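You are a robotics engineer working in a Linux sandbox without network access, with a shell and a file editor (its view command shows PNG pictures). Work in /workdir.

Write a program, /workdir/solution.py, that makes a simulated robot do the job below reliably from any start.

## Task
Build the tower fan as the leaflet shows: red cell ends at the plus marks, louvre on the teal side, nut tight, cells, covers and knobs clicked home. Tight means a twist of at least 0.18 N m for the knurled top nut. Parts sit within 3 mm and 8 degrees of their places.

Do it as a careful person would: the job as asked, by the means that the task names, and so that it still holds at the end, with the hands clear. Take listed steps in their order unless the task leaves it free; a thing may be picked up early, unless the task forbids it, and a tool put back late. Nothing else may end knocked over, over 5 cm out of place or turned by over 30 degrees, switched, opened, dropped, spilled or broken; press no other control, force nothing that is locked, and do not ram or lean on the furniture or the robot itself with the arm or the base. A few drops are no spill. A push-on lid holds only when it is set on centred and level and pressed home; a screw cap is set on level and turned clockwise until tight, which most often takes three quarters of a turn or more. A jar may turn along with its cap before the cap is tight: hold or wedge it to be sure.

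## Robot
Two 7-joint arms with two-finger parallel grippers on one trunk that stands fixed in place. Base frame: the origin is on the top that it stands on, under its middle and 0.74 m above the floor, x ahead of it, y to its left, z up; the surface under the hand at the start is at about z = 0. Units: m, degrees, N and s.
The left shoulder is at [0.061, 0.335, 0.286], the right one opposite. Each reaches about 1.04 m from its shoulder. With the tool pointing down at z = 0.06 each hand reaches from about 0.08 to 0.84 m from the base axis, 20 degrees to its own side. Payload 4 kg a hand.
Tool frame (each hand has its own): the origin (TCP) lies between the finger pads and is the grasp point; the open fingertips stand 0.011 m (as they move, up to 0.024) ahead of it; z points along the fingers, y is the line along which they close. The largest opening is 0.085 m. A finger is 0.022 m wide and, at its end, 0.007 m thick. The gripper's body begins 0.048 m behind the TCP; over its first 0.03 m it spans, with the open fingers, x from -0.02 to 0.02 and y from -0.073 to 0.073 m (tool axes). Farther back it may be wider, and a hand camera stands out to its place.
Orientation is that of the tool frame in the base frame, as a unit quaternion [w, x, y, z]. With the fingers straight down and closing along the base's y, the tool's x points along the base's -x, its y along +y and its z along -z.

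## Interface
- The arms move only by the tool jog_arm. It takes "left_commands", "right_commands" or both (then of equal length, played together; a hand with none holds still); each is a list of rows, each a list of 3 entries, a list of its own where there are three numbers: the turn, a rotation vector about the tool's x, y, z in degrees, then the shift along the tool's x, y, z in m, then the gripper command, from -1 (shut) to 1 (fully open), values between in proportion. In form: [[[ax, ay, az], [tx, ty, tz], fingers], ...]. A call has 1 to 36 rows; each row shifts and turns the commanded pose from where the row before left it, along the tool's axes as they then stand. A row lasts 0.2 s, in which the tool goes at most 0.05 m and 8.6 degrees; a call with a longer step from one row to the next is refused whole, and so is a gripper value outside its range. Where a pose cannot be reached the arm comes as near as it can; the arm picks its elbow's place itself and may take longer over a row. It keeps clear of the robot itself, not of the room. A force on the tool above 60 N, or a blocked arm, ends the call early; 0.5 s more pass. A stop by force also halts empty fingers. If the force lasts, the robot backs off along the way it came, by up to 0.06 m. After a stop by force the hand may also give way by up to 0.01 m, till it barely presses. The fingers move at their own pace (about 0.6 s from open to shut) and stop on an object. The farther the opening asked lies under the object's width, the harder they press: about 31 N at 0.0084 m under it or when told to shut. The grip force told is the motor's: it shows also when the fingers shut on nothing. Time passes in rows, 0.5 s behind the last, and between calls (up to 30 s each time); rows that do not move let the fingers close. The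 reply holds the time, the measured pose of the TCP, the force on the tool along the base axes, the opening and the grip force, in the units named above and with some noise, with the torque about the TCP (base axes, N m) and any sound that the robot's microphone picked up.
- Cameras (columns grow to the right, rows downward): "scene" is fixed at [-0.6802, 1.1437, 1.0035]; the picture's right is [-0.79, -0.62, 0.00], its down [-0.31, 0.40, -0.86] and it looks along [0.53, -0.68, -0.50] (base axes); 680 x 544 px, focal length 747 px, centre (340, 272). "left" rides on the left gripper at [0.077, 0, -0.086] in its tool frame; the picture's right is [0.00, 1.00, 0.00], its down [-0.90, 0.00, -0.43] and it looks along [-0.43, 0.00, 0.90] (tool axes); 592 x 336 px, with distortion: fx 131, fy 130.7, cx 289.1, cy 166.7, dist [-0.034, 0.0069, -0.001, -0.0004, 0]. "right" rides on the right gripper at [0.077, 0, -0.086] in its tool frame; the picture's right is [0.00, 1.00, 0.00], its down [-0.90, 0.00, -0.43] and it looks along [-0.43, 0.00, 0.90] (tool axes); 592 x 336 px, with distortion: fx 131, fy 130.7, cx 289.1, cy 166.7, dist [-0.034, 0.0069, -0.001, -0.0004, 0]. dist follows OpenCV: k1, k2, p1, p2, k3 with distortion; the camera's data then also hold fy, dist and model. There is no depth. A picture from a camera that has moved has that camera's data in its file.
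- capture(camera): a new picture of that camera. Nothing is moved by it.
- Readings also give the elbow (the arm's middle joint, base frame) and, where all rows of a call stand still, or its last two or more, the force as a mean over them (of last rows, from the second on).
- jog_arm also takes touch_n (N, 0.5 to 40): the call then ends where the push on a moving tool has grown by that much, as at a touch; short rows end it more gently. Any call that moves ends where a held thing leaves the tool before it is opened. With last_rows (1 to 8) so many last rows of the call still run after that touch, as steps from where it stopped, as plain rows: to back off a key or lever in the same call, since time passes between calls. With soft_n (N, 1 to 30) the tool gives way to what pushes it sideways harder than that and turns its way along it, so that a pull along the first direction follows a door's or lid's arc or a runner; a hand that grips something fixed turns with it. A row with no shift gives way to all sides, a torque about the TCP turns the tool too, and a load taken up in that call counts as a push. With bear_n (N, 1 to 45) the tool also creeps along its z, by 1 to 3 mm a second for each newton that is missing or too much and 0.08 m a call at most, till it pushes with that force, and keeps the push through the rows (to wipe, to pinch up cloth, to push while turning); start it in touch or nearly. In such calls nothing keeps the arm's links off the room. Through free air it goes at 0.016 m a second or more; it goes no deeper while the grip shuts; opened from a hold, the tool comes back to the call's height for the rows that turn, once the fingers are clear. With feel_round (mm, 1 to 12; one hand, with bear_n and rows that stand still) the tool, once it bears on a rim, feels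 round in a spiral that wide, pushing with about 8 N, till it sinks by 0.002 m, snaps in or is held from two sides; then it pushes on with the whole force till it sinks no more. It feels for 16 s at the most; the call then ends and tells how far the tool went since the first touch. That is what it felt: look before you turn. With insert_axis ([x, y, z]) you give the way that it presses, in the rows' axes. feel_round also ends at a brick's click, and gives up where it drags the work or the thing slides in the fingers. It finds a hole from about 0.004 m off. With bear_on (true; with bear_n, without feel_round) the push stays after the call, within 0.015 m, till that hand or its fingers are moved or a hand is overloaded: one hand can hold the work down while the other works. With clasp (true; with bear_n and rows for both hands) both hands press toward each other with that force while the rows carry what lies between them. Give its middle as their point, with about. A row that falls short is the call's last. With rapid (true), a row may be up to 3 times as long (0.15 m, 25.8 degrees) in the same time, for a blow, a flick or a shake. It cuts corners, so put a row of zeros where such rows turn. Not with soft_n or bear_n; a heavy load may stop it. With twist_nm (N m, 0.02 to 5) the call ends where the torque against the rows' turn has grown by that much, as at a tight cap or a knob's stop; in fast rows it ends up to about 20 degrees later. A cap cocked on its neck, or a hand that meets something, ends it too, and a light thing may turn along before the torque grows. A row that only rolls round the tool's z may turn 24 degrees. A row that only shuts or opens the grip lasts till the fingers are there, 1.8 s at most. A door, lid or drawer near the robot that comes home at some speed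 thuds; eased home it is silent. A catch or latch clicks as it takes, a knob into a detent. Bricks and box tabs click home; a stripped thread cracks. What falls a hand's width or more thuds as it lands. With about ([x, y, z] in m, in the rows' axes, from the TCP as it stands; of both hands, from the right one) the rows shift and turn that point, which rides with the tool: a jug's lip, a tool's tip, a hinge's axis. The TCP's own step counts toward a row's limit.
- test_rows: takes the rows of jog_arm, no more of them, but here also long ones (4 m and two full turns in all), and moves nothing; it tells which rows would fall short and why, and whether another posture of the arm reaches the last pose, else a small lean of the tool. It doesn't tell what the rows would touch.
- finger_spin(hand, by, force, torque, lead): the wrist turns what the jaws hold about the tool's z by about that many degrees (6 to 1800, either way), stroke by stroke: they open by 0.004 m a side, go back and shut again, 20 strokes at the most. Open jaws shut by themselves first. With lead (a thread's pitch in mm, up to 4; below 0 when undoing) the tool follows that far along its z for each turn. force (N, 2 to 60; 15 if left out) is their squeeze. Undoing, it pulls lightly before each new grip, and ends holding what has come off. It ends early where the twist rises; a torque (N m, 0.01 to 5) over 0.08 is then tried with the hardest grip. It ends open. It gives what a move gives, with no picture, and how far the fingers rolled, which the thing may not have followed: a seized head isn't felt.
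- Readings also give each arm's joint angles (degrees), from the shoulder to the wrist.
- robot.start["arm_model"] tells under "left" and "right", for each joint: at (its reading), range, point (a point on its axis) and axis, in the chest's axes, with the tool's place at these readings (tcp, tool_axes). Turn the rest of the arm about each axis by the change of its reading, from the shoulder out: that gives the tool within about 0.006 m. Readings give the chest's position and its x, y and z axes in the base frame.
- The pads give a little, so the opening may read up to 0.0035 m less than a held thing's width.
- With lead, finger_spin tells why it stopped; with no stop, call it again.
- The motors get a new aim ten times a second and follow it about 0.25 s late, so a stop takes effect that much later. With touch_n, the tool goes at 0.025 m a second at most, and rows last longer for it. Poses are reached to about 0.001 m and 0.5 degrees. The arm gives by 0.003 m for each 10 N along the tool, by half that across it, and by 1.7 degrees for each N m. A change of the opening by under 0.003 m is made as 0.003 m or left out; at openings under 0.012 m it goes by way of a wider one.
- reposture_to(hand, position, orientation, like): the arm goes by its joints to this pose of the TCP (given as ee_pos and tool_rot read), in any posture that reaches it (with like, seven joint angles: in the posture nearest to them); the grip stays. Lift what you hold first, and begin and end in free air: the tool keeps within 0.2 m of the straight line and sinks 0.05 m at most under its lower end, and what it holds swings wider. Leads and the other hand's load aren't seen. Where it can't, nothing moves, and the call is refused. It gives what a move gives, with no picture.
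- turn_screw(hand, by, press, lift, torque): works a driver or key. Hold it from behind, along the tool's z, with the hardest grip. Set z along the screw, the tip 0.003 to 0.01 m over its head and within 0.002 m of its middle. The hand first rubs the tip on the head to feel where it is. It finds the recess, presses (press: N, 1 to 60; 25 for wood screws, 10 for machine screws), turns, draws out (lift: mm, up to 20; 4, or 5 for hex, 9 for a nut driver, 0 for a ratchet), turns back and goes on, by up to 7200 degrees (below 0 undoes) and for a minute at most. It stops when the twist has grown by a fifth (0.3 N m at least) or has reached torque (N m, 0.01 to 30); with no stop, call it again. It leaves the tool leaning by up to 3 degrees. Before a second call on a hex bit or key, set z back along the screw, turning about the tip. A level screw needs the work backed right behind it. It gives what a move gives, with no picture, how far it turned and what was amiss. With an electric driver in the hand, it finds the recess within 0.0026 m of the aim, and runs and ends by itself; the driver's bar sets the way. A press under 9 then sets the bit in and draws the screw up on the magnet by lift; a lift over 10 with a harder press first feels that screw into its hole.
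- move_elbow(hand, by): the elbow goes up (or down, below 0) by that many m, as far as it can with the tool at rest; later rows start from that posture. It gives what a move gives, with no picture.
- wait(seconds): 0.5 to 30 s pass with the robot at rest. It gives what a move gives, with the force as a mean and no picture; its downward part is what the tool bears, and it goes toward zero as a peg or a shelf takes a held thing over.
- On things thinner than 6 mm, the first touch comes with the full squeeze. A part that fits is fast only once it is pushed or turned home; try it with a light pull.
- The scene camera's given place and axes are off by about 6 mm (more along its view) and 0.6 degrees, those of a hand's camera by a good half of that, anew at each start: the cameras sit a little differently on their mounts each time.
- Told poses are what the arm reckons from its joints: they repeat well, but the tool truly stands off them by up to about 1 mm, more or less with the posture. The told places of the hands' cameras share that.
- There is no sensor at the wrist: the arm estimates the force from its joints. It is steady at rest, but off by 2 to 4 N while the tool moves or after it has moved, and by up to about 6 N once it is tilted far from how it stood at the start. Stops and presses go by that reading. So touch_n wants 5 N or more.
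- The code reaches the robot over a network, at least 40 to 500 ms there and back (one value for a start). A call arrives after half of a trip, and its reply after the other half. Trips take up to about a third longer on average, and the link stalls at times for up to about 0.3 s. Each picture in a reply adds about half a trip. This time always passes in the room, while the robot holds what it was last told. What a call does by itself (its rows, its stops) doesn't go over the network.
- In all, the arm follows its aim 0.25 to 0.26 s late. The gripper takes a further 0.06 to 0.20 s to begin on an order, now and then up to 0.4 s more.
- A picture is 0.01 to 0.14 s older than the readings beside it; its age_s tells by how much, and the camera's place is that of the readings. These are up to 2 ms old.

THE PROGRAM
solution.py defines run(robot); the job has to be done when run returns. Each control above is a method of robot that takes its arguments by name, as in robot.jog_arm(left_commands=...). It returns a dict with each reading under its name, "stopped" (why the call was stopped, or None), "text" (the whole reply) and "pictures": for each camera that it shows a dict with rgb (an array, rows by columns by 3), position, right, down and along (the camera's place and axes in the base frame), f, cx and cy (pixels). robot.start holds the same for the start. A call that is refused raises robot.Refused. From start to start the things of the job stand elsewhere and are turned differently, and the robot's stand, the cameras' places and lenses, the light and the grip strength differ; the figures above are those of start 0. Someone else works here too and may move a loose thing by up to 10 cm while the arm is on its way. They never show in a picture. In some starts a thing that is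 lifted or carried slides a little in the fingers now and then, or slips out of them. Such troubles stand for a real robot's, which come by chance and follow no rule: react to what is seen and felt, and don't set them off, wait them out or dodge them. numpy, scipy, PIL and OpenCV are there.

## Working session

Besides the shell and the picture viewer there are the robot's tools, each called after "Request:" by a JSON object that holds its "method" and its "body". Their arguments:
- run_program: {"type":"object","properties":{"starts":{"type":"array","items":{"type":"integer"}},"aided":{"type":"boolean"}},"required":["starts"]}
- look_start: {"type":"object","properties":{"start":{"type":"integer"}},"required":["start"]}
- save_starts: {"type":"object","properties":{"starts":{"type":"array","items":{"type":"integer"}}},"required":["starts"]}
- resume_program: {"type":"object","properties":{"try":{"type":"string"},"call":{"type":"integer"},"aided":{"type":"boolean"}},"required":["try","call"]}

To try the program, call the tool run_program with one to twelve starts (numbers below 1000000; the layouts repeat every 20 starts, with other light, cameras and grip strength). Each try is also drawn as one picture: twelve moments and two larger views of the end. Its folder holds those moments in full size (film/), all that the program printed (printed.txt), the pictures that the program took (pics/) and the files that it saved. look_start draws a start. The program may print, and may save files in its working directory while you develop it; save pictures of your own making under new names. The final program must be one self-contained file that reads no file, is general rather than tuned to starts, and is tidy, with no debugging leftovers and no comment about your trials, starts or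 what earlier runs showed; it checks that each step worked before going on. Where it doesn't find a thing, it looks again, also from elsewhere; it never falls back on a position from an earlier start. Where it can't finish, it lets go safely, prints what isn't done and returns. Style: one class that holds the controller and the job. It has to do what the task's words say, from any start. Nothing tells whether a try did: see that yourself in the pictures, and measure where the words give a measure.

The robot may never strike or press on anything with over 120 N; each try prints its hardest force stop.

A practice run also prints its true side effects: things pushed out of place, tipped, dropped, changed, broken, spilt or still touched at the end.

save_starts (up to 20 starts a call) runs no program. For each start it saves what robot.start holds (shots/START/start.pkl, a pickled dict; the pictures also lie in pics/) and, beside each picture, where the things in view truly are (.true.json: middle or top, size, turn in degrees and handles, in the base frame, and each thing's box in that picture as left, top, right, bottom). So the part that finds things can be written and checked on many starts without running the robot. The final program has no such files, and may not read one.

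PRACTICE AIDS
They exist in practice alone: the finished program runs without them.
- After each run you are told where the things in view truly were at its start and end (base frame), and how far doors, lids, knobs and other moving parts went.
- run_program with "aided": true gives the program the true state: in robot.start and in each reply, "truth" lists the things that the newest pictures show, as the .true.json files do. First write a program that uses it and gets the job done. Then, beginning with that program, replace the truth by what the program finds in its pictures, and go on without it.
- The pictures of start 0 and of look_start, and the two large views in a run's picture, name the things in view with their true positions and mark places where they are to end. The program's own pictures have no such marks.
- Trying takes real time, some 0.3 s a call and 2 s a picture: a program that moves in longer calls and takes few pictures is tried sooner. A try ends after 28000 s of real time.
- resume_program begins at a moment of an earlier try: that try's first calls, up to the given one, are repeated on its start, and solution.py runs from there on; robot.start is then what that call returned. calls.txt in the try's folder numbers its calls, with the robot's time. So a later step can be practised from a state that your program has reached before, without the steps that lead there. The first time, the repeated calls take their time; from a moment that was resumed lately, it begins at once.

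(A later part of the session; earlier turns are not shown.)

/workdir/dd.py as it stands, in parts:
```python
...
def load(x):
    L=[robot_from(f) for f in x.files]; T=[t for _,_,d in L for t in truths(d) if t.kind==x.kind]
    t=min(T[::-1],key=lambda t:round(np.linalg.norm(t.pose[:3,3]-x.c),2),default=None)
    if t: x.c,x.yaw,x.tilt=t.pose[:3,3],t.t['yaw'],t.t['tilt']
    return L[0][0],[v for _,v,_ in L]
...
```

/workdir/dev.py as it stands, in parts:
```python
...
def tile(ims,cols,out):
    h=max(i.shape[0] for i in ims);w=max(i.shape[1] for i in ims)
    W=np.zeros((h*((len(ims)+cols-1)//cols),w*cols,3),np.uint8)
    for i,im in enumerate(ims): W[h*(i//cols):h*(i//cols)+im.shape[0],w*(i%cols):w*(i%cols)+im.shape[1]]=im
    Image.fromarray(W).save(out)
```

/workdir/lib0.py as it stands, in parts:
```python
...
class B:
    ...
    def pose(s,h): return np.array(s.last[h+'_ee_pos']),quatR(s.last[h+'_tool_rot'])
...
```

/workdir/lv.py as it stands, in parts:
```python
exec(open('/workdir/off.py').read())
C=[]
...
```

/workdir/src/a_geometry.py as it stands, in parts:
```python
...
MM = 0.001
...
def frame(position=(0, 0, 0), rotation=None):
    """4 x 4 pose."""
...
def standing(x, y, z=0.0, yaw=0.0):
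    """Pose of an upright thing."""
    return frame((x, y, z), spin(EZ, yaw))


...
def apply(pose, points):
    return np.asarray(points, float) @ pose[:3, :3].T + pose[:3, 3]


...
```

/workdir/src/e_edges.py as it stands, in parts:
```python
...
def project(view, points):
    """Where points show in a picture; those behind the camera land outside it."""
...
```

Request:
{"method": "run_program", "body": {"starts": [185,186,187,188,189,190,191,192,193,194,195,196]}}

```text
start 185: the program ran to its end; ended at 1570 s after 673 calls; force stops 0; side effects: none; picture: runs/033_start185/film.png
truly, at the start (base frame, m): tower base middle [0.16, 0.014, 0.076], turned 119.0 degrees; ring motor middle [0.28, -0.05, 0.009], turned -89.0 degrees; top plate middle [0.16, -0.164, 0.011], turned -119.0 degrees; impeller drum middle [0.388, 0.131, 0.016], turned 65.0 degrees; impeller drum middle [0.37, -0.18, 0.016], turned -60.0 degrees; impeller drum middle [0.345, 0.286, 0.016], turned 161.0 degrees; grooved side middle [0.344, -0.267, 0.065], turned 86.0 degrees; grooved side middle [0.34, -0.317, 0.065], turned -94.0 degrees; slatted louvre middle [0.313, -0.396, 0.065], turned -94.0 degrees; intake mesh middle [0.361, -0.4, 0.065], turned -94.0 degrees; knurled top nut middle [0.253, -0.371, 0.01], turned -131.0 degrees; tower cell middle [0.086, 0.157, 0.009], turned -98.0 degrees; cell cover middle [0.227, 0.156, 0.011], turned -99.0 degrees; fluted knob middle [0.139, -0.462, 0.007], turned 146.0 degrees; tower cell middle [0.288, 0.127, 0.009], turned 73.0 degrees; cell cover middle [0.222, 0.278, 0.011], turned 120.0 degrees
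truly, at the end (base frame, m): tower base middle [0.16, 0.014, 0.076], turned 119.0 degrees; top plate middle [0.16, 0.014, 0.137], turned -61.0 degrees; impeller drum middle [0.16, 0.014, 0.08], turned 4.0 degrees; impeller drum middle [0.159, 0.014, 0.048], turned 99.0 degrees; grooved side middle [0.146, 0.039, 0.073], turned 119.0 degrees; grooved side middle [0.174, -0.012, 0.073], turned -61.0 degrees; intake mesh middle [0.14, 0.003, 0.073], turned -61.0 degrees; knurled top nut middle [0.16, 0.014, 0.15], turned -15.0 degrees; cell cover middle [0.119, -0.009, 0.025], turned -61.0 degrees; fluted knob middle [0.173, -0.009, 0.147], turned 24.0 degrees; cell cover middle [0.2, 0.036, 0.025], turned 119.0 degrees; fluted knob middle [0.148, 0.037, 0.147], turned -150.0 degrees; carton of louvres middle [0.593, -0.425, 0.085], turned -89.0 degrees; slotted block middle [0.338, -0.342, 0.012], turned -94.0 degrees; carton of drums middle [0.593, 0.425, 0.055], turned -92.0 degrees
third drum: the drum is not where it was

start 186: the program ran to its end; ended at 1522 s after 624 calls; force stops 0; side effects: none; picture: runs/033_start186/film.png
truly, at the start (base frame, m): tower base middle [0.257, -0.153, 0.076], turned -140.0 degrees; ring motor middle [0.111, -0.25, 0.009], turned -169.0 degrees; top plate middle [0.423, -0.318, 0.011], turned -97.0 degrees; impeller drum middle [0.048, -0.098, 0.016], turned 157.0 degrees; impeller drum middle [0.318, -0.326, 0.016], turned -70.0 degrees; impeller drum middle [0.262, 0.065, 0.016], turned 16.0 degrees; grooved side middle [0.349, -0.449, 0.065], turned 110.0 degrees; grooved side middle [0.366, -0.496, 0.065], turned -70.0 degrees; slatted louvre middle [0.373, -0.58, 0.065], turned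 -70.0 degrees; intake mesh middle [0.418, -0.564, 0.065], turned -70.0 degrees; knurled top nut middle [0.255, -0.472, 0.01], turned -151.0 degrees; tower cell middle [0.149, 0.031, 0.009], turned 106.0 degrees; cell cover middle [0.1, 0.177, 0.011], turned 26.0 degrees; fluted knob middle [0.176, -0.452, 0.007], turned -135.0 degrees; tower cell middle [0.391, -0.032, 0.009], turned -129.0 degrees; cell cover middle [0.343, 0.134, 0.011], turned -72.0 degrees
truly, at the end (base frame, m): tower base middle [0.26, -0.149, 0.076], turned -138.0 degrees; top plate middle [0.261, -0.15, 0.137], turned -138.0 degrees; impeller drum middle [0.261, -0.149, 0.112], turned -161.0 degrees; grooved side middle [0.239, -0.168, 0.073], turned -138.0 degrees; grooved side middle [0.282, -0.13, 0.073], turned 42.0 degrees; intake mesh middle [0.275, -0.166, 0.073], turned 42.0 degrees; knurled top nut middle [0.26, -0.149, 0.15], turned 179.0 degrees; cell cover middle [0.291, -0.183, 0.025], turned 42.0 degrees; fluted knob middle [0.241, -0.167, 0.147], turned -45.0 degrees; cell cover middle [0.23, -0.115, 0.025], turned 42.0 degrees; fluted knob middle [0.28, -0.132, 0.147], turned 156.0 degrees; slotted block middle [0.374, -0.52, 0.012], turned -70.0 degrees; carton of louvres middle [0.593, -0.525, 0.085], turned -89.0 degrees; carton of trim rings middle [0.599, 0.555, 0.055], turned -88.0 degrees
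ring motor: the motor has left the fingers

start 187: the program ran to its end; ended at 2042 s after 845 calls; force stops 0; side effects: none; picture: runs/033_start187/film.png
truly, at the start (base frame, m): tower base middle [0.155, -0.185, 0.076], turned 18.0 degrees; ring motor middle [0.095, 0.009, 0.009], turned -162.0 degrees; top plate middle [0.231, -0.489, 0.011], turned 23.0 degrees; impeller drum middle [0.433, -0.056, 0.016], turned 64.0 degrees; impeller drum middle [0.295, -0.145, 0.016], turned -177.0 degrees; impeller drum middle [0.271, 0.239, 0.016], turned -128.0 degrees; grooved side middle [0.365, -0.287, 0.065], turned 93.0 degrees; grooved side middle [0.367, -0.337, 0.065], turned -87.0 degrees; slatted louvre middle [0.35, -0.419, 0.065], turned -87.0 degrees; intake mesh middle [0.398, -0.417, 0.065], turned -87.0 degrees; tower cell middle [0.158, -0.039, 0.009], turned -68.0 degrees; cell cover middle [0.194, 0.149, 0.011], turned 83.0 degrees; tower cell middle [0.24, -0.055, 0.009], turned -129.0 degrees; cell cover middle [0.326, 0.113, 0.011], turned 101.0 degrees; fluted knob middle [0.259, -0.696, 0.007], turned 116.0 degrees; carton of louvres middle [0.593, -0.525, 0.085], turned -89.0 degrees
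truly, at the end (base frame, m): tower base middle [0.157, -0.184, 0.076], turned 19.0 degrees; ring motor middle [0.157, -0.184, 0.023], turned -85.0 degrees; top plate middle [0.156, -0.184, 0.137], turned 18.0 degrees; impeller drum middle [0.156, -0.185, 0.112], turned 178.0 degrees; impeller drum middle [0.156, -0.184, 0.08], turned 160.0 degrees; impeller drum middle [0.157, -0.184, 0.048], turned -95.0 degrees; grooved side middle [0.184, -0.175, 0.073], turned 18.0 degrees; grooved side middle [0.129, -0.194, 0.073], turned -162.0 degrees; slatted louvre middle [0.164, -0.206, 0.073], turned -161.0 degrees; intake mesh middle [0.15, -0.163, 0.073], turned -161.0 degrees; knurled top nut middle [0.157, -0.184, 0.15], turned -17.0 degrees; cell cover middle [0.142, -0.141, 0.025], turned -161.0 degrees; fluted knob middle [0.132, -0.192, 0.147], turned -130.0 degrees; cell cover middle [0.171, -0.228, 0.025], turned -161.0 degrees; fluted knob middle [0.181, -0.176, 0.147], turned 134.0 degrees; carton of louvres middle [0.593, -0.525, 0.085], turned -89.0 degrees
nut: the nut has left the fingers

start 188: the program ran to its end; ended at 1598 s after 713 calls; force stops 0; side effects: none; picture: runs/033_start188/film.png
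truly, at the start (base frame, m): tower base middle [0.394, -0.263, 0.076], turned -162.0 degrees; ring motor middle [0.381, -0.069, 0.009], turned 136.0 degrees; top plate middle [0.117, -0.18, 0.011], turned -91.0 degrees; impeller drum middle [0.158, -0.052, 0.016], turned 166.0 degrees; impeller drum middle [0.374, 0.095, 0.016], turned 161.0 degrees; impeller drum middle [0.111, 0.105, 0.016], turned 80.0 degrees; grooved side middle [0.342, -0.398, 0.065], turned 84.0 degrees; grooved side middle [0.337, -0.448, 0.065], turned -96.0 degrees; slatted louvre middle [0.306, -0.526, 0.065], turned -96.0 degrees; intake mesh middle [0.354, -0.531, 0.065], turned -96.0 degrees; tower cell middle [0.252, -0.142, 0.009], turned 94.0 degrees; cell cover middle [0.116, 0.182, 0.011], turned 131.0 degrees; fluted knob middle [0.252, -0.596, 0.007], turned 152.0 degrees; tower cell middle [0.306, -0.109, 0.009], turned -107.0 degrees; cell cover middle [0.395, 0.232, 0.011], turned -2.0 degrees; carton of louvres middle [0.593, -0.525, 0.085], turned -89.0 degrees
truly, at the end (base frame, m): tower base middle [0.375, -0.255, 0.076], turned -163.0 degrees; top plate middle [0.375, -0.255, 0.137], turned 17.0 degrees; grooved side middle [0.403, -0.247, 0.073], turned 17.0 degrees; grooved side middle [0.347, -0.263, 0.073], turned -163.0 degrees; slatted louvre middle [0.369, -0.233, 0.073], turned 17.0 degrees; intake mesh middle [0.382, -0.276, 0.073], turned 17.0 degrees; knurled top nut middle [0.375, -0.255, 0.15], turned -144.0 degrees; cell cover middle [0.362, -0.211, 0.025], turned 17.0 degrees; fluted knob middle [0.35, -0.262, 0.147], turned -161.0 degrees; cell cover middle [0.388, -0.299, 0.025], turned -163.0 degrees; fluted knob middle [0.4, -0.247, 0.147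], turned 176.0 degrees; slotted block middle [0.334, -0.472, 0.012], turned -97.0 degrees; carton of louvres middle [0.593, -0.525, 0.085], turned -89.0 degrees; carton of trim rings middle [0.599, 0.555, 0.055], turned -88.0 degrees
second cover: the cover has left the fingers

start 189: the program ran to its end; ended at 1689 s after 736 calls; force stops 0; side effects: none; picture: runs/033_start189/film.png
truly, at the start (base frame, m): tower base middle [0.198, -0.208, 0.076], turned 67.0 degrees; ring motor middle [0.41, -0.155, 0.009], turned 159.0 degrees; top plate middle [0.221, -0.413, 0.011], turned 4.0 degrees; impeller drum middle [0.253, 0.093, 0.016], turned -1.0 degrees; impeller drum middle [0.048, 0.155, 0.016], turned -73.0 degrees; impeller drum middle [0.36, 0.27, 0.016], turned 121.0 degrees; grooved side middle [0.402, -0.336, 0.065], turned 63.0 degrees; grooved side middle [0.379, -0.381, 0.065], turned -117.0 degrees; slatted louvre middle [0.323, -0.443, 0.065], turned -117.0 degrees; intake mesh middle [0.365, -0.465, 0.065], turned -117.0 degrees; knurled top nut middle [0.207, -0.531, 0.01], turned -54.0 degrees; tower cell middle [0.086, -0.087, 0.009], turned 21.0 degrees; cell cover middle [0.138, 0.063, 0.011], turned -39.0 degrees; fluted knob middle [0.261, -0.574, 0.007], turned 96.0 degrees; tower cell middle [0.236, -0.04, 0.009], turned -116.0 degrees; cell cover middle [0.275, 0.179, 0.011], turned 90.0 degrees
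truly, at the end (base frame, m): tower base middle [0.199, -0.209, 0.076], turned 68.0 degrees; top plate middle [0.198, -0.209, 0.137], turned 68.0 degrees; grooved side middle [0.209, -0.182, 0.073], turned 68.0 degrees; grooved side middle [0.188, -0.235, 0.073], turned -112.0 degrees; slatted louvre middle [0.219, -0.217, 0.073], turned 68.0 degrees; intake mesh middle [0.178, -0.2, 0.073], turned 68.0 degrees; knurled top nut middle [0.199, -0.209, 0.15], turned -31.0 degrees; cell cover middle [0.241, -0.226, 0.025], turned 68.0 degrees; fluted knob middle [0.208, -0.184, 0.147], turned -168.0 degrees; cell cover middle [0.156, -0.191, 0.025], turned -112.0 degrees; fluted knob middle [0.188, -0.233, 0.147], turned 71.0 degrees; slotted block middle [0.367, -0.403, 0.012], turned -117.0 degrees; carton of louvres middle [0.593, -0.525, 0.085], turned -89.0 degrees; carton of trim rings middle [0.599, 0.555, 0.055], turned -88.0 degrees
first cover: the cover has left the fingers
third drum: the drum has left the fingers

start 190: the program ran to its end; ended at 1872 s after 856 calls; force stops 0; side effects: none; picture: runs/033_start190/film.png
truly, at the start (base frame, m): tower base middle [0.196, 0.023, 0.076], turned -28.0 degrees; ring motor middle [0.111, -0.216, 0.009], turned 176.0 degrees; top plate middle [0.214, -0.206, 0.011], turned 156.0 degrees; impeller drum middle [0.384, 0.079, 0.016], turned -66.0 degrees; impeller drum middle [0.148, 0.322, 0.016], turned -127.0 degrees; impeller drum middle [0.063, 0.224, 0.016], turned -145.0 degrees; grooved side middle [0.303, -0.307, 0.065], turned 117.0 degrees; grooved side middle [0.326, -0.351, 0.065], turned -63.0 degrees; slatted louvre middle [0.344, -0.433, 0.065], turned -63.0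 degrees; intake mesh middle [0.386, -0.411, 0.065], turned -63.0 degrees; knurled top nut middle [0.051, -0.244, 0.01], turned -90.0 degrees; tower cell middle [-0.002, 0.177, 0.009], turned -64.0 degrees; cell cover middle [0.154, 0.23, 0.011], turned 111.0 degrees; fluted knob middle [0.159, -0.338, 0.007], turned -34.0 degrees; tower cell middle [0.253, 0.175, 0.009], turned -95.0 degrees; cell cover middle [0.197, 0.407, 0.011], turned 166.0 degrees
truly, at the end (base frame, m): tower base middle [0.2, 0.023, 0.076], turned -33.0 degrees; top plate middle [0.201, 0.023, 0.137], turned 147.0 degrees; grooved side middle [0.176, 0.038, 0.073], turned 147.0 degrees; grooved side middle [0.225, 0.008, 0.073], turned -33.0 degrees; slatted louvre middle [0.188, 0.004, 0.073], turned -32.0 degrees; intake mesh middle [0.212, 0.042, 0.073], turned -32.0 degrees; knurled top nut middle [0.2, 0.023, 0.15], turned -142.0 degrees; cell cover middle [0.225, 0.062, 0.025], turned 147.0 degrees; fluted knob middle [0.222, 0.009, 0.147], turned -98.0 degrees; cell cover middle [0.175, -0.016, 0.025], turned 147.0 degrees; fluted knob middle [0.179, 0.038, 0.147], turned 83.0 degrees; carton of louvres middle [0.543, -0.375, 0.085], turned -89.0 degrees; carton of drums middle [0.543, 0.475, 0.055], turned -92.0 degrees; carton of covers middle [0.549, -0.565, 0.055], turned -88.0 degrees; slotted block middle [0.337, -0.374, 0.012], turned -63.0 degrees
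first side: the side has left the fingers
first side: the side has left the fingers
first side: the first side does not go in
second knob: the knob has left the fingers

start 191: the program ran to its end; ended at 1316 s after 578 calls; force stops 0; side effects: none; picture: runs/033_start191/film.png
truly, at the start (base frame, m): tower base middle [0.215, -0.206, 0.076], turned -9.0 degrees; ring motor middle [0.082, 0.202, 0.009], turned -4.0 degrees; top plate middle [0.065, -0.214, 0.011], turned 141.0 degrees; impeller drum middle [0.334, -0.187, 0.016], turned -23.0 degrees; impeller drum middle [0.111, 0.052, 0.016], turned -122.0 degrees; impeller drum middle [0.36, 0.274, 0.016], turned 104.0 degrees; grooved side middle [0.321, -0.382, 0.065], turned 81.0 degrees; grooved side middle [0.313, -0.432, 0.065], turned -99.0 degrees; slatted louvre middle [0.279, -0.508, 0.065], turned -99.0 degrees; intake mesh middle [0.327, -0.516, 0.065], turned -99.0 degrees; knurled top nut middle [0.213, -0.424, 0.01], turned 67.0 degrees; tower cell middle [0.164, -0.069, 0.009], turned -152.0 degrees; cell cover middle [0.191, 0.296, 0.011], turned 23.0 degrees; fluted knob middle [0.089, -0.534, 0.007], turned -125.0 degrees; tower cell middle [0.314, 0.0, 0.009], turned 134.0 degrees; cell cover middle [0.182, 0.184, 0.011], turned -67.0 degrees
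truly, at the end (base frame, m): tower base middle [0.217, -0.205, 0.076], turned -10.0 degrees; top plate middle [0.217, -0.206, 0.137], turned 171.0 degrees; grooved side middle [0.245, -0.21, 0.073], turned -9.0 degrees; grooved side middle [0.188, -0.201, 0.073], turned 170.0 degrees; slatted louvre middle [0.213, -0.228, 0.073], turned -10.0 degrees; intake mesh middle [0.22, -0.184, 0.073], turned -9.0 degrees; knurled top nut middle [0.217, -0.205, 0.15], turned 106.0 degrees; cell cover middle [0.224, -0.16, 0.025], turned 170.0 degrees; fluted knob middle [0.191, -0.202, 0.147], turned -74.0 degrees; cell cover middle [0.209, -0.251, 0.025], turned -10.0 degrees; fluted knob middle [0.242, -0.21, 0.147], turned 70.0 degrees; carton of louvres middle [0.543, -0.475, 0.085], turned -89.0 degrees; slotted block middle [0.309, -0.456, 0.012], turned -99.0 degrees; carton of trim rings middle [0.549, 0.605, 0.055], turned -88.0 degrees; carton of drums middle [0.543, 0.375, 0.055], turned -92.0 degrees; carton of covers middle [0.549, -0.665, 0.055], turned -88.0 degrees

start 192: the program ran to its end; ended at 1404 s after 556 calls; force stops 0; side effects: none; picture: runs/033_start192/film.png
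truly, at the start (base frame, m): tower base middle [0.251, 0.043, 0.076], turned 118.0 degrees; ring motor middle [0.145, 0.233, 0.009], turned 1.0 degrees; top plate middle [0.14, -0.189, 0.011], turned -96.0 degrees; impeller drum middle [0.185, 0.311, 0.016], turned 175.0 degrees; impeller drum middle [0.331, 0.51, 0.016], turned -145.0 degrees; grooved side middle [0.314, -0.14, 0.065], turned 92.0 degrees; grooved side middle [0.316, -0.19, 0.065], turned -88.0 degrees; slatted louvre middle [0.297, -0.272, 0.065], turned -88.0 degrees; intake mesh middle [0.345, -0.27, 0.065], turned -88.0 degrees; knurled top nut middle [0.207, -0.237, 0.01], turned 22.0 degrees; tower cell middle [0.185, 0.16, 0.009], turned -27.0 degrees; cell cover middle [0.152, 0.432, 0.011], turned -156.0 degrees; fluted knob middle [0.1, -0.269, 0.007], turned -152.0 degrees; tower cell middle [0.298, 0.241, 0.009], turned -91.0 degrees; cell cover middle [0.335, 0.338, 0.011], turned -126.0 degrees; fluted knob middle [0.214, -0.375, 0.007], turned -28.0 degrees
truly, at the end (base frame, m): tower base middle [0.253, 0.045, 0.076], turned 116.0 degrees; top plate middle [0.253, 0.045, 0.137], turned 117.0 degrees; grooved side middle [0.24, 0.071, 0.073], turned 116.0 degrees; grooved side middle [0.265, 0.019, 0.073], turned -64.0 degrees; slatted louvre middle [0.273, 0.055, 0.073], turned -63.0 degrees; intake mesh middle [0.232, 0.035, 0.073], turned -63.0 degrees; knurled top nut middle [0.252, 0.045, 0.15], turned 9.0 degrees; cell cover middle [0.294, 0.065, 0.025], turned 117.0 degrees; fluted knob middle [0.264, 0.022, 0.147], turned 84.0 degrees; cell cover middle [0.211, 0.024, 0.025], turned 116.0 degrees; fluted knob middle [0.241, 0.069, 0.147], turned -137.0 degrees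; carton of covers middle [0.549, -0.465, 0.055], turned -88.0 degrees; carton of drums middle [0.543, 0.575, 0.055], turned -92.0 degrees; carton of ring motors middle [0.549, 0.385, 0.07], turned -91.0 degrees; carton of louvres middle [0.543, -0.275, 0.085], turned -89.0 degrees

start 193: the program ran to its end; ended at 1316 s after 569 calls; force stops 0; side effects: none; picture: runs/033_start193/film.png
truly, at the start (base frame, m): tower base middle [0.25, -0.214, 0.076], turned 101.0 degrees; ring motor middle [0.182, -0.333, 0.009], turned 170.0 degrees; top plate middle [0.389, -0.289, 0.011], turned -170.0 degrees; impeller drum middle [0.403, -0.206, 0.016], turned -9.0 degrees; impeller drum middle [0.393, -0.131, 0.016], turned 162.0 degrees; impeller drum middle [0.311, 0.024, 0.016], turned 107.0 degrees; grooved side middle [0.328, -0.402, 0.065], turned 91.0 degrees; grooved side middle [0.329, -0.452, 0.065], turned -89.0 degrees; slatted louvre middle [0.309, -0.533, 0.065], turned -89.0 degrees; intake mesh middle [0.357, -0.533, 0.065], turned -89.0 degrees; knurled top nut middle [0.188, -0.507, 0.01], turned 144.0 degrees; tower cell middle [0.091, -0.063, 0.009], turned -150.0 degrees; cell cover middle [0.194, 0.036, 0.011], turned -30.0 degrees; fluted knob middle [0.118, -0.553, 0.007], turned -61.0 degrees; tower cell middle [0.312, -0.088, 0.009], turned 73.0 degrees; cell cover middle [0.342, 0.14, 0.011], turned 13.0 degrees
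truly, at the end (base frame, m): tower base middle [0.252, -0.214, 0.076], turned 100.0 degrees; top plate middle [0.251, -0.214, 0.137], turned -80.0 degrees; grooved side middle [0.257, -0.242, 0.073], turned -80.0 degrees; grooved side middle [0.247, -0.185, 0.073], turned 101.0 degrees; slatted louvre middle [0.274, -0.21, 0.073], turned -79.0 degrees; intake mesh middle [0.23, -0.218, 0.073], turned 100.0 degrees; knurled top nut middle [0.252, -0.214, 0.15], turned 126.0 degrees; cell cover middle [0.297, -0.205, 0.025], turned 100.0 degrees; fluted knob middle [0.247, -0.188, 0.147], turned 99.0 degrees; cell cover middle [0.206, -0.222, 0.025], turned -79.0 degrees; fluted knob middle [0.256, -0.239, 0.147], turned 178.0 degrees; slotted block middle [0.329, -0.477, 0.012], turned -89.0 degrees; carton of louvres middle [0.593, -0.525, 0.085], turned -89.0 degrees; carton of trim rings middle [0.599, 0.555, 0.055], turned -88.0 degrees

start 194: the program ran to its end; ended at 1305 s after 577 calls; force stops 0; side effects: none; picture: runs/033_start194/film.png
truly, at the start (base frame, m): tower base middle [0.212, -0.212, 0.076], turned 175.0 degrees; ring motor middle [0.023, 0.23, 0.009], turned 164.0 degrees; top plate middle [0.21, -0.563, 0.011], turned 27.0 degrees; impeller drum middle [0.092, 0.038, 0.016], turned 31.0 degrees; impeller drum middle [0.099, 0.127, 0.016], turned 21.0 degrees; impeller drum middle [0.345, 0.093, 0.016], turned -172.0 degrees; grooved side middle [0.205, -0.328, 0.065], turned 75.0 degrees; grooved side middle [0.192, -0.376, 0.065], turned -105.0 degrees; knurled top nut middle [-0.046, -0.318, 0.01], turned -15.0 degrees; tower cell middle [-0.038, 0.093, 0.009], turned -96.0 degrees; cell cover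 middle [0.197, 0.025, 0.011], turned -171.0 degrees; fluted knob middle [-0.096, -0.448, 0.007], turned 11.0 degrees; tower cell middle [0.214, -0.057, 0.009], turned -167.0 degrees; cell cover middle [0.176, 0.2, 0.011], turned 159.0 degrees; fluted knob middle [0.074, -0.49, 0.007], turned 77.0 degrees; tower fan leaflet middle [0.513, -0.106, 0.133], turned -91.0 degrees
truly, at the end (base frame, m): tower base middle [0.212, -0.213, 0.076], turned 175.0 degrees; top plate middle [0.212, -0.212, 0.137], turned -5.0 degrees; grooved side middle [0.241, -0.216, 0.073], turned -5.0 degrees; grooved side middle [0.184, -0.21, 0.073], turned 175.0 degrees; slatted louvre middle [0.215, -0.19, 0.073], turned -5.0 degrees; intake mesh middle [0.21, -0.235, 0.073], turned -5.0 degrees; knurled top nut middle [0.212, -0.213, 0.15], turned 119.0 degrees; cell cover middle [0.208, -0.259, 0.025], turned 175.0 degrees; fluted knob middle [0.238, -0.215, 0.147], turned 127.0 degrees; cell cover middle [0.216, -0.167, 0.025], turned -5.0 degrees; fluted knob middle [0.186, -0.21, 0.147], turned 119.0 degrees; carton of louvres middle [0.493, -0.425, 0.085], turned -89.0 degrees; carton of drums middle [0.493, 0.425, 0.055], turned -92.0 degrees; carton of covers middle [0.499, -0.615, 0.055], turned -88.0 degrees; carton of trim rings middle [0.499, 0.655, 0.055], turned -88.0 degrees; slotted block middle [0.186, -0.4, 0.012], turned -105.0 degrees

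start 195: the program ran to its end; ended at 1656 s after 649 calls; force stops 0; side effects: none; picture: runs/033_start195/film.png
truly, at the start (base frame, m): tower base middle [0.202, -0.027, 0.076], turned -96.0 degrees; ring motor middle [0.261, 0.423, 0.009], turned -168.0 degrees; top plate middle [0.059, -0.452, 0.011], turned 85.0 degrees; impeller drum middle [0.066, 0.14, 0.016], turned -33.0 degrees; impeller drum middle [0.42, 0.093, 0.016], turned 82.0 degrees; impeller drum middle [0.342, 0.344, 0.016], turned 164.0 degrees; grooved side middle [0.312, -0.171, 0.065], turned 120.0 degrees; grooved side middle [0.337, -0.215, 0.065], turned -60.0 degrees; slatted louvre middle [0.358, -0.296, 0.065], turned -60.0 degrees; intake mesh middle [0.4, -0.272, 0.065], turned -60.0 degrees; knurled top nut middle [0.234, -0.214, 0.01], turned -102.0 degrees; tower cell middle [0.332, 0.11, 0.009], turned 8.0 degrees; cell cover middle [0.224, 0.199, 0.011], turned -19.0 degrees; fluted knob middle [0.259, -0.388, 0.007], turned 55.0 degrees; tower cell middle [0.311, 0.177, 0.009], turned -79.0 degrees; cell cover middle [0.196, 0.328, 0.011], turned -107.0 degrees
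truly, at the end (base frame, m): tower base middle [0.195, -0.031, 0.076], turned -98.0 degrees; top plate middle [0.195, -0.032, 0.137], turned -99.0 degrees; grooved side middle [0.199, -0.003, 0.073], turned 82.0 degrees; grooved side middle [0.192, -0.06, 0.073], turned -98.0 degrees; slatted louvre middle [0.173, -0.028, 0.073], turned 83.0 degrees; intake mesh middle [0.218, -0.034, 0.073], turned 83.0 degrees; knurled top nut middle [0.195, -0.031, 0.15], turned -136.0 degrees; cell cover middle [0.15, -0.025, 0.025], turned -97.0 degrees; fluted knob middle [0.191, -0.057, 0.147], turned 157.0 degrees; cell cover middle [0.241, -0.037, 0.025], turned 82.0 degrees; fluted knob middle [0.199, -0.006, 0.147], turned -49.0 degrees; carton of drums middle [0.593, 0.525, 0.055], turned -92.0 degrees; carton of covers middle [0.599, -0.515, 0.055], turned -88.0 degrees; carton of louvres middle [0.593, -0.325, 0.085], turned -89.0 degrees
third drum: the drum has left the fingers

start 196: the program ran to its end; ended at 1477 s after 648 calls; force stops 0; side effects: none; picture: runs/033_start196/film.png
truly, at the start (base frame, m): tower base middle [0.19, -0.077, 0.076], turned 86.0 degrees; ring motor middle [0.342, 0.161, 0.009], turned -9.0 degrees; top plate middle [0.347, -0.214, 0.011], turned 72.0 degrees; impeller drum middle [0.19, 0.056, 0.016], turned 38.0 degrees; impeller drum middle [0.367, 0.066, 0.016], turned -89.0 degrees; impeller drum middle [0.085, 0.147, 0.016], turned 177.0 degrees; grooved side middle [0.383, -0.336, 0.065], turned 68.0 degrees; grooved side middle [0.364, -0.383, 0.065], turned -112.0 degrees; slatted louvre middle [0.313, -0.449, 0.065], turned -112.0 degrees; intake mesh middle [0.358, -0.468, 0.065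], turned -112.0 degrees; knurled top nut middle [-0.031, -0.326, 0.01], turned -33.0 degrees; tower cell middle [0.198, 0.131, 0.009], turned -15.0 degrees; cell cover middle [0.201, 0.208, 0.011], turned 121.0 degrees; fluted knob middle [0.137, -0.33, 0.007], turned -130.0 degrees; tower cell middle [0.315, -0.019, 0.009], turned 103.0 degrees; cell cover middle [0.371, 0.291, 0.011], turned -97.0 degrees
truly, at the end (base frame, m): tower base middle [0.2, -0.069, 0.076], turned 77.0 degrees; top plate middle [0.2, -0.068, 0.137], turned 77.0 degrees; grooved side middle [0.207, -0.04, 0.073], turned 77.0 degrees; grooved side middle [0.194, -0.097, 0.073], turned -103.0 degrees; slatted louvre middle [0.222, -0.073, 0.073], turned -104.0 degrees; intake mesh middle [0.179, -0.063, 0.073], turned -104.0 degrees; knurled top nut middle [0.2, -0.069, 0.15], turned 14.0 degrees; cell cover middle [0.245, -0.079, 0.025], turned -104.0 degrees; fluted knob middle [0.194, -0.094, 0.147], turned 111.0 degrees; cell cover middle [0.155, -0.058, 0.025], turned 77.0 degrees; fluted knob middle [0.206, -0.043, 0.147], turned 15.0 degrees; slotted block middle [0.354, -0.406, 0.012], turned -112.0 degrees; carton of louvres middle [0.593, -0.425, 0.085], turned -89.0 degrees; carton of drums middle [0.593, 0.425, 0.055], turned -92.0 degrees
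nut: the base is not where it was
```

```bash
cd /workdir && ls runs/033_start185 runs/033_start185/film | head -40; tail -5 runs/033_start185/calls.txt | cut -c1-300; grep -i "snap\|finger_spin" runs/033_start185/calls.txt | cut -c1-260 | head -30
```

```text
runs/033_start185:
calls.txt
film
film.png
pics
printed.txt
solution.py

runs/033_start185/film:
00_0s.png
01_47s.png
02_103s.png
03_184s.png
04_265s.png
05_372s.png
06_515s.png
07_714s.png
08_980s.png
09_1161s.png
10_1377s.png
11_1570s.png
668 1559.0 s jog_arm
669 1560.1 s jog_arm
670 1561.5 s jog_arm
671 1563.4 s jog_arm
672 1569.4 s jog_arm
576 1189.4 s finger_spin
588 1238.3 s finger_spin
590 1272.9 s finger_spin
592 1307.8 s finger_spin
594 1342.3 s finger_spin
596 1376.9 s finger_spin
598 1406.3 s finger_spin
600 1423.0 s finger_spin
602 1435.7 s finger_spin
```

View /workdir/runs/033_start190/film.png

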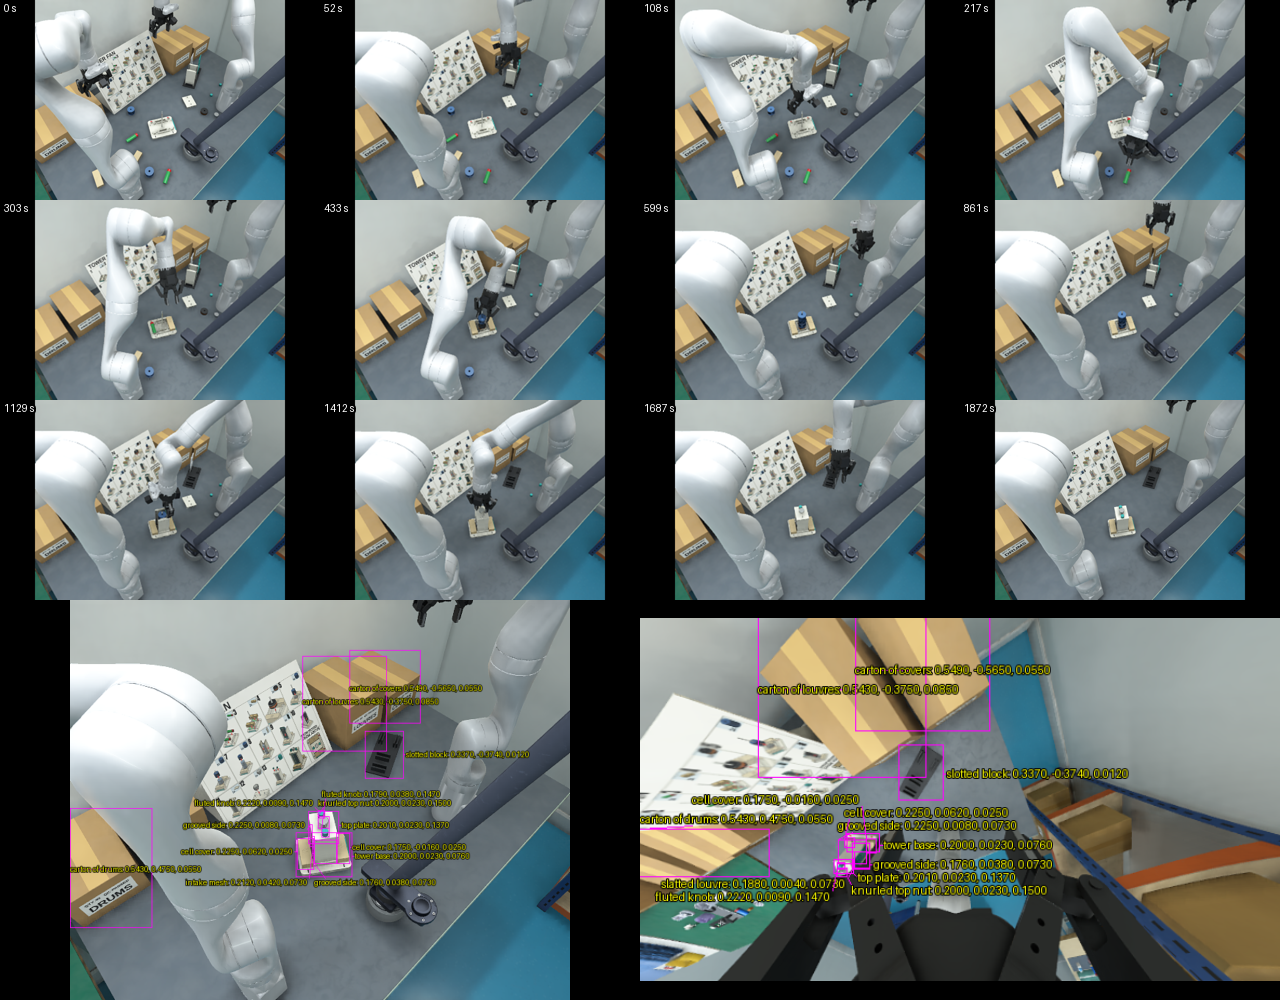

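```bash
cd /workdir && export OMP_NUM_THREADS=1 OPENBLAS_NUM_THREADS=1 && cat runs/033_start185/pics/$(ls runs/033_start185/pics | grep json | sed -n 20p); echo; ls runs/033_start185/pics | wc -l; grep -n "def project" -A14 solution.py; grep -n "def make_view" -A22 solution.py
```

```text
{"position": [0.2572, 0.0217, 0.1209], "right": [-0.9573, 0.2893, 0.0011], "down": [0.1895, 0.624, 0.7581], "along": [0.2186, 0.7259, -0.6522], "f": 131.0, "cx": 289.1, "cy": 166.7, "fy": 130.7, "dist": [-0.034, 0.0069, -0.001, -0.0004, 0], "model": "radial", "age_s": 0.045}
208
672:def project(view, points):
673-    """Where points show in a picture; those behind the camera land outside it."""
674-    local = (points - view.pose[:3, 3]) @ view.pose[:3, :3]
675-    x, y = ((local[..., k] / local[..., 2].clip(1e-3)).clip(-3, 3) for k in (0, 1))
676-    fx, fy, cx, cy, k1, k2, p1, p2, k3 = view.lens
677-    r = x * x + y * y
678-    scale = 1 + r * (k1 + r * (k2 + r * k3))
679-    pixels = np.stack([fx * (x * scale + 2 * p1 * x * y + p2 * (r + 2 * x * x)) + cx,
680-                       fy * (y * scale + p1 * (r + 2 * y * y) + 2 * p2 * x * y) + cy], -1)
681-    return np.where(local[..., 2:] > 0.01, pixels, -99.0)
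682-
683-
684-def back_project(view, pixels, height=0.0):
685-    """The points at a height that pixels show; far away for those that look upward."""
686-    fx, fy, cx, cy, *distortion = view.lens
930:def make_view(hand, picture, mount, opening, solids):
931-    """A hand camera's picture, with what the robot leaves clear in it, its tints against the table and its glare."""
932-    axes = np.column_stack([picture[name] for name in ("right", "down", "along")])
933-    told = frame(picture["position"], Rotation.from_matrix(axes).as_matrix())
934-    lens = (picture["f"], picture["fy"], picture["cx"], picture["cy"], *picture["dist"])
935-    beads = hand_beads(opening)
936-    beads = beads[beads[:, 0] < 0.03]
937-    beads = np.column_stack([apply(told @ inverse(CAMERA), beads[:, :3]), beads[:, 3] + 1.5 * MM])
938-    image = cv2.GaussianBlur(picture["rgb"].astype(np.float32), (0, 0), 0.5)
939-    view = View(hand, image, told, twisted(told, mount), lens, solids, beads, None, None)
940-
941-    size, logs = image.shape[1::-1], np.log(image + 3)
942-    tint = np.dstack([logs[..., 0] - logs[..., 1], logs[..., 2] - logs[..., 1], logs.mean(2)])
943-    coarse = cv2.resize(tint, None, fx=0.25, fy=0.25, interpolation=cv2.INTER_AREA)
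944-    points = back_project(view, 4.0 * np.indices(coarse.shape[:2])[::-1].transpose(1, 2, 0) + 1.5)
945-    clear = ~hidden(points, view.pose[:3, 3], solids, beads).reshape(coarse.shape[:2])
946-    on_table = clear & (np.abs(points[:, :2] - (0.16, -0.07)) < (0.23, 0.46)).all(1).reshape(clear.shape)
947-    table = np.median(coarse[on_table if on_table.sum() > 50 else clear], axis=0)
948-    gain = np.float32(np.clip(TABLE_GREY / np.exp(table[2]), 1, 2))
949-    for _ in range(3):
950-        weight = (clear * np.exp(-0.5 * (((coarse - table) / (0.03, 0.03, 0.2)) ** 2).sum(2)))[..., None]
951-        spread = cv2.GaussianBlur(np.dstack([weight * (coarse - table), weight]), (0, 0), 4)
952-        table = table + spread[..., :3] / (spread[..., 3:] + 0.05)
```

```bash
cd /workdir && export OMP_NUM_THREADS=1 OPENBLAS_NUM_THREADS=1 && cat > vf.py <<'E'
# vf.py RUNPREFIX : the program's own pictures of both cells in the base, and of the bare stack
exec(open('/workdir/off.py').read())
import json
ims=[]
for run in sorted(glob.glob('runs/'+sys.argv[1]+'*')):
    bestc=bests=(-1,None)
    for f in sorted(glob.glob(run+'/pics/*.json')):
        if 'scene' in f or 'true' in f: continue
        im=np.array(Image.open(f[:-4]+'png').convert('RGB')); g=im.astype(float)
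        green=((g[...,1]>1.35*g[...,0])&(g[...,1]>1.35*g[...,2])&(g[...,1]>50)).astype(np.uint8)
        red=((g[...,0]>1.7*g[...,1])&(g[...,0]>1.7*g[...,2])&(g[...,0]>70)).astype(np.uint8)
        white=(g.min(2)>130).astype(np.float32)
        n,lab,st,cen=cv2.connectedComponentsWithStats(green)
        ok=[]
        for i in range(1,n):
            if 60<st[i,4]<2500:
                m=cv2.dilate((lab==i).astype(np.uint8),np.ones((9,9)))>0; ring=(cv2.dilate(m.astype(np.uint8),np.ones((9,9)))>0)&~m
                if red[m].sum()>5 and white[ring].mean()>.35: ok.append(i)
        if len(ok)==2 and st[ok,4].min()>bestc[0]: bestc=(st[ok,4].min(),im,cen[ok].mean(0),f)
    for b in (bestc,):
        if b[1] is None: ims.append(np.zeros((360,360,3),np.uint8)); continue
        c=cv2.resize(cv2.getRectSubPix(b[1],(180,180),tuple(map(float,b[2]))),(360,360),interpolation=cv2.INTER_CUBIC)
        cv2.putText(c,run[-3:],(5,25),0,.9,(255,255,0),2); ims.append(c)
tile(ims,4,'v/a.png')
E
python vf.py 033
```

```text
(no output)
```

View /workdir/v/a.png

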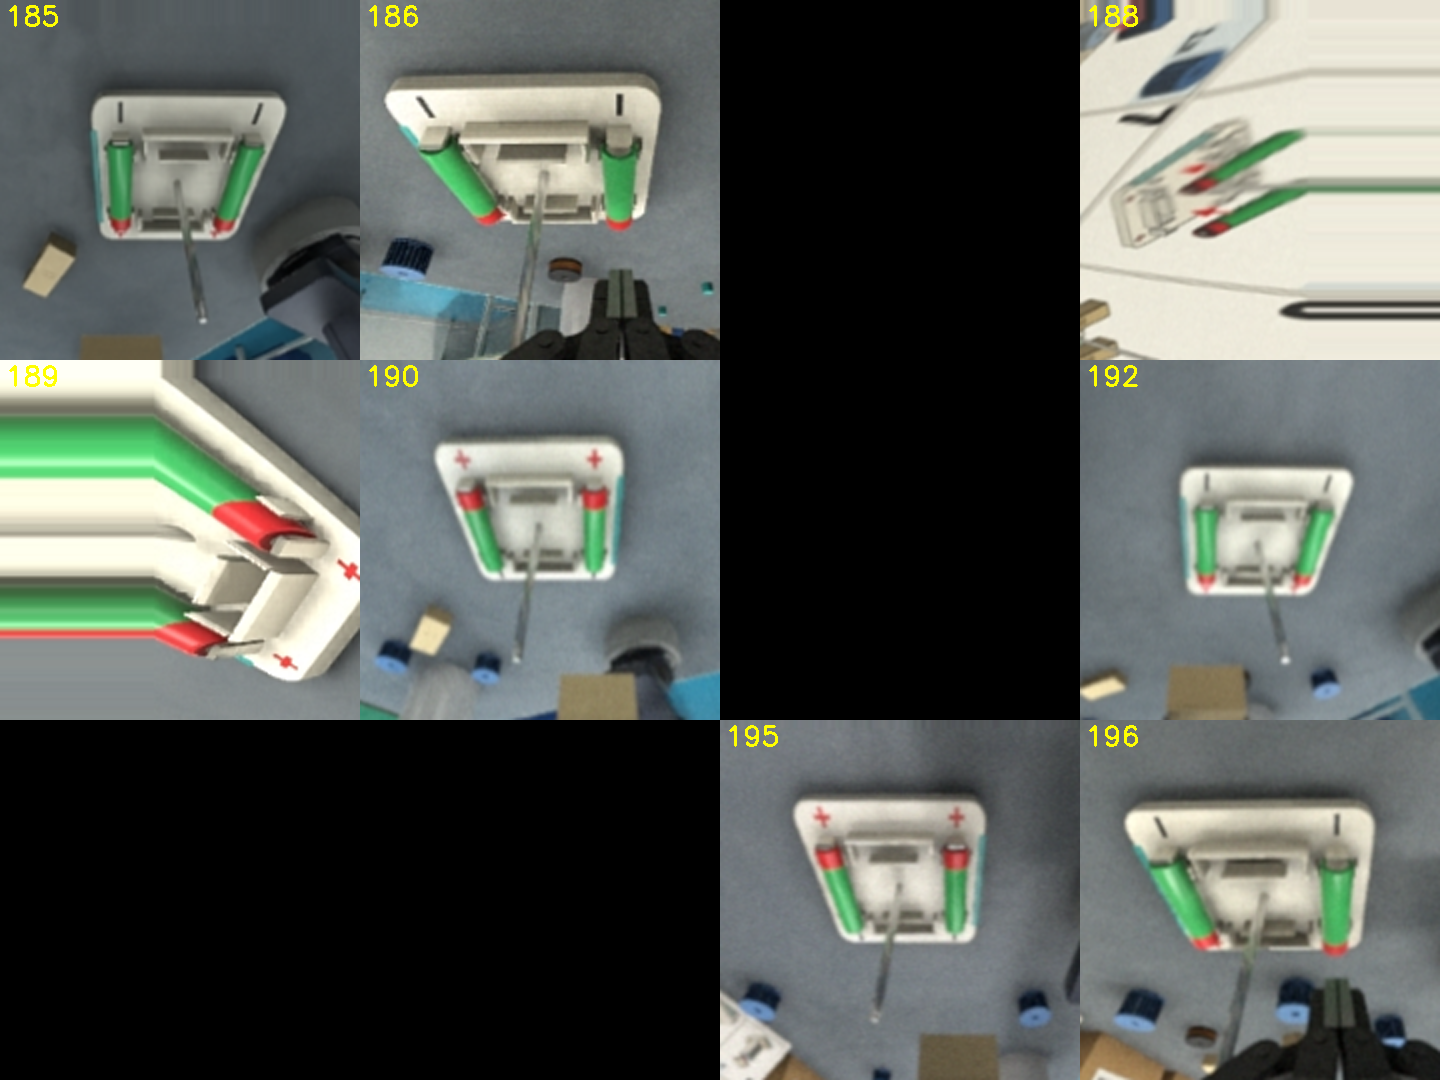

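```bash
cd /workdir && export OMP_NUM_THREADS=1 OPENBLAS_NUM_THREADS=1 && cat > vf.py <<'E'
# vf.py RUNPREFIX x,y,yaw ... : the program's own pictures of both cells in the base, and of the bare stack
exec(open('/workdir/off.py').read())
import json
A,B=[],[]
for run,b in zip(sorted(glob.glob('runs/'+sys.argv[1]+'*')),sys.argv[2:]):
    x,y,yaw=eval(b); base=standing(x,y,0,yaw); bc=bs=(-1,None)
    for f in sorted(glob.glob(run+'/pics/*.json')):
        if 'scene' in f or 'true' in f: continue
        j=json.load(open(f)); v=SimpleNamespace(pose=frame(j['position'],np.column_stack([j[k] for k in ('right','down','along')])),lens=(j['f'],j['fy'],j['cx'],j['cy'],*j['dist']))
        im=np.array(Image.open(f[:-4]+'png').convert('RGB')); g=im.astype(float)
        green=(g[...,1]>1.25*g[...,0])&(g[...,1]>1.25*g[...,2]); blue=(g[...,2]>1.45*g[...,0])&(g[...,2]>1.15*g[...,1])
        def share(m,P):
            q=project(v,apply(base,np.array(P)*MM)).round().astype(int); ok=(q>=0).all(1)&(q<(592,336)).all(1)
            return m[q[ok,1],q[ok,0]].sum()/len(q)
        c=project(v,apply(base,[[0,0,.02],[0,0,.07]])); r=np.linalg.norm(v.pose[:3,3]-base[:3,3])
        s=min(share(green,[(a,46*k+d,27) for a in range(-25,20,5) for d in (-4,0,4)]) for k in (-1,1))-.002*np.linalg.norm(c[0]-(296,130))
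        if s>bc[0]: bc=(s,im,c[0],r)
        s=share(blue,[(a,d,z) for z in range(40,128,8) for a in (-6,6) for d in (-6,6)])+.8*np.linalg.norm((v.pose[:3,3]-base[:3,3])[:2])/r-.001*np.linalg.norm(c[1]-(296,130))-r
        if s>bs[0]: bs=(s,im,c[1],r)
    for L,b in ((A,bc),(B,bs)):
        n=int(30/b[3]); c=cv2.resize(cv2.getRectSubPix(b[1],(n,n),tuple(map(float,b[2]))),(280,280),interpolation=cv2.INTER_CUBIC)
        cv2.putText(c,run[-3:],(5,25),0,.8,(255,255,0),2); L.append(c)
tile(A+B,6,'v/a.png')
E
python vf.py 033 .16,.014,119 .26,-.149,-138 .157,-.184,19 .375,-.255,-163 .199,-.209,68 .2,.023,-31 .217,-.205,-10 .253,.045,116 .252,-.214,100 .212,-.213,175 .2,-.029,-97 .19,-.077,86
```

```text
(no output)
```

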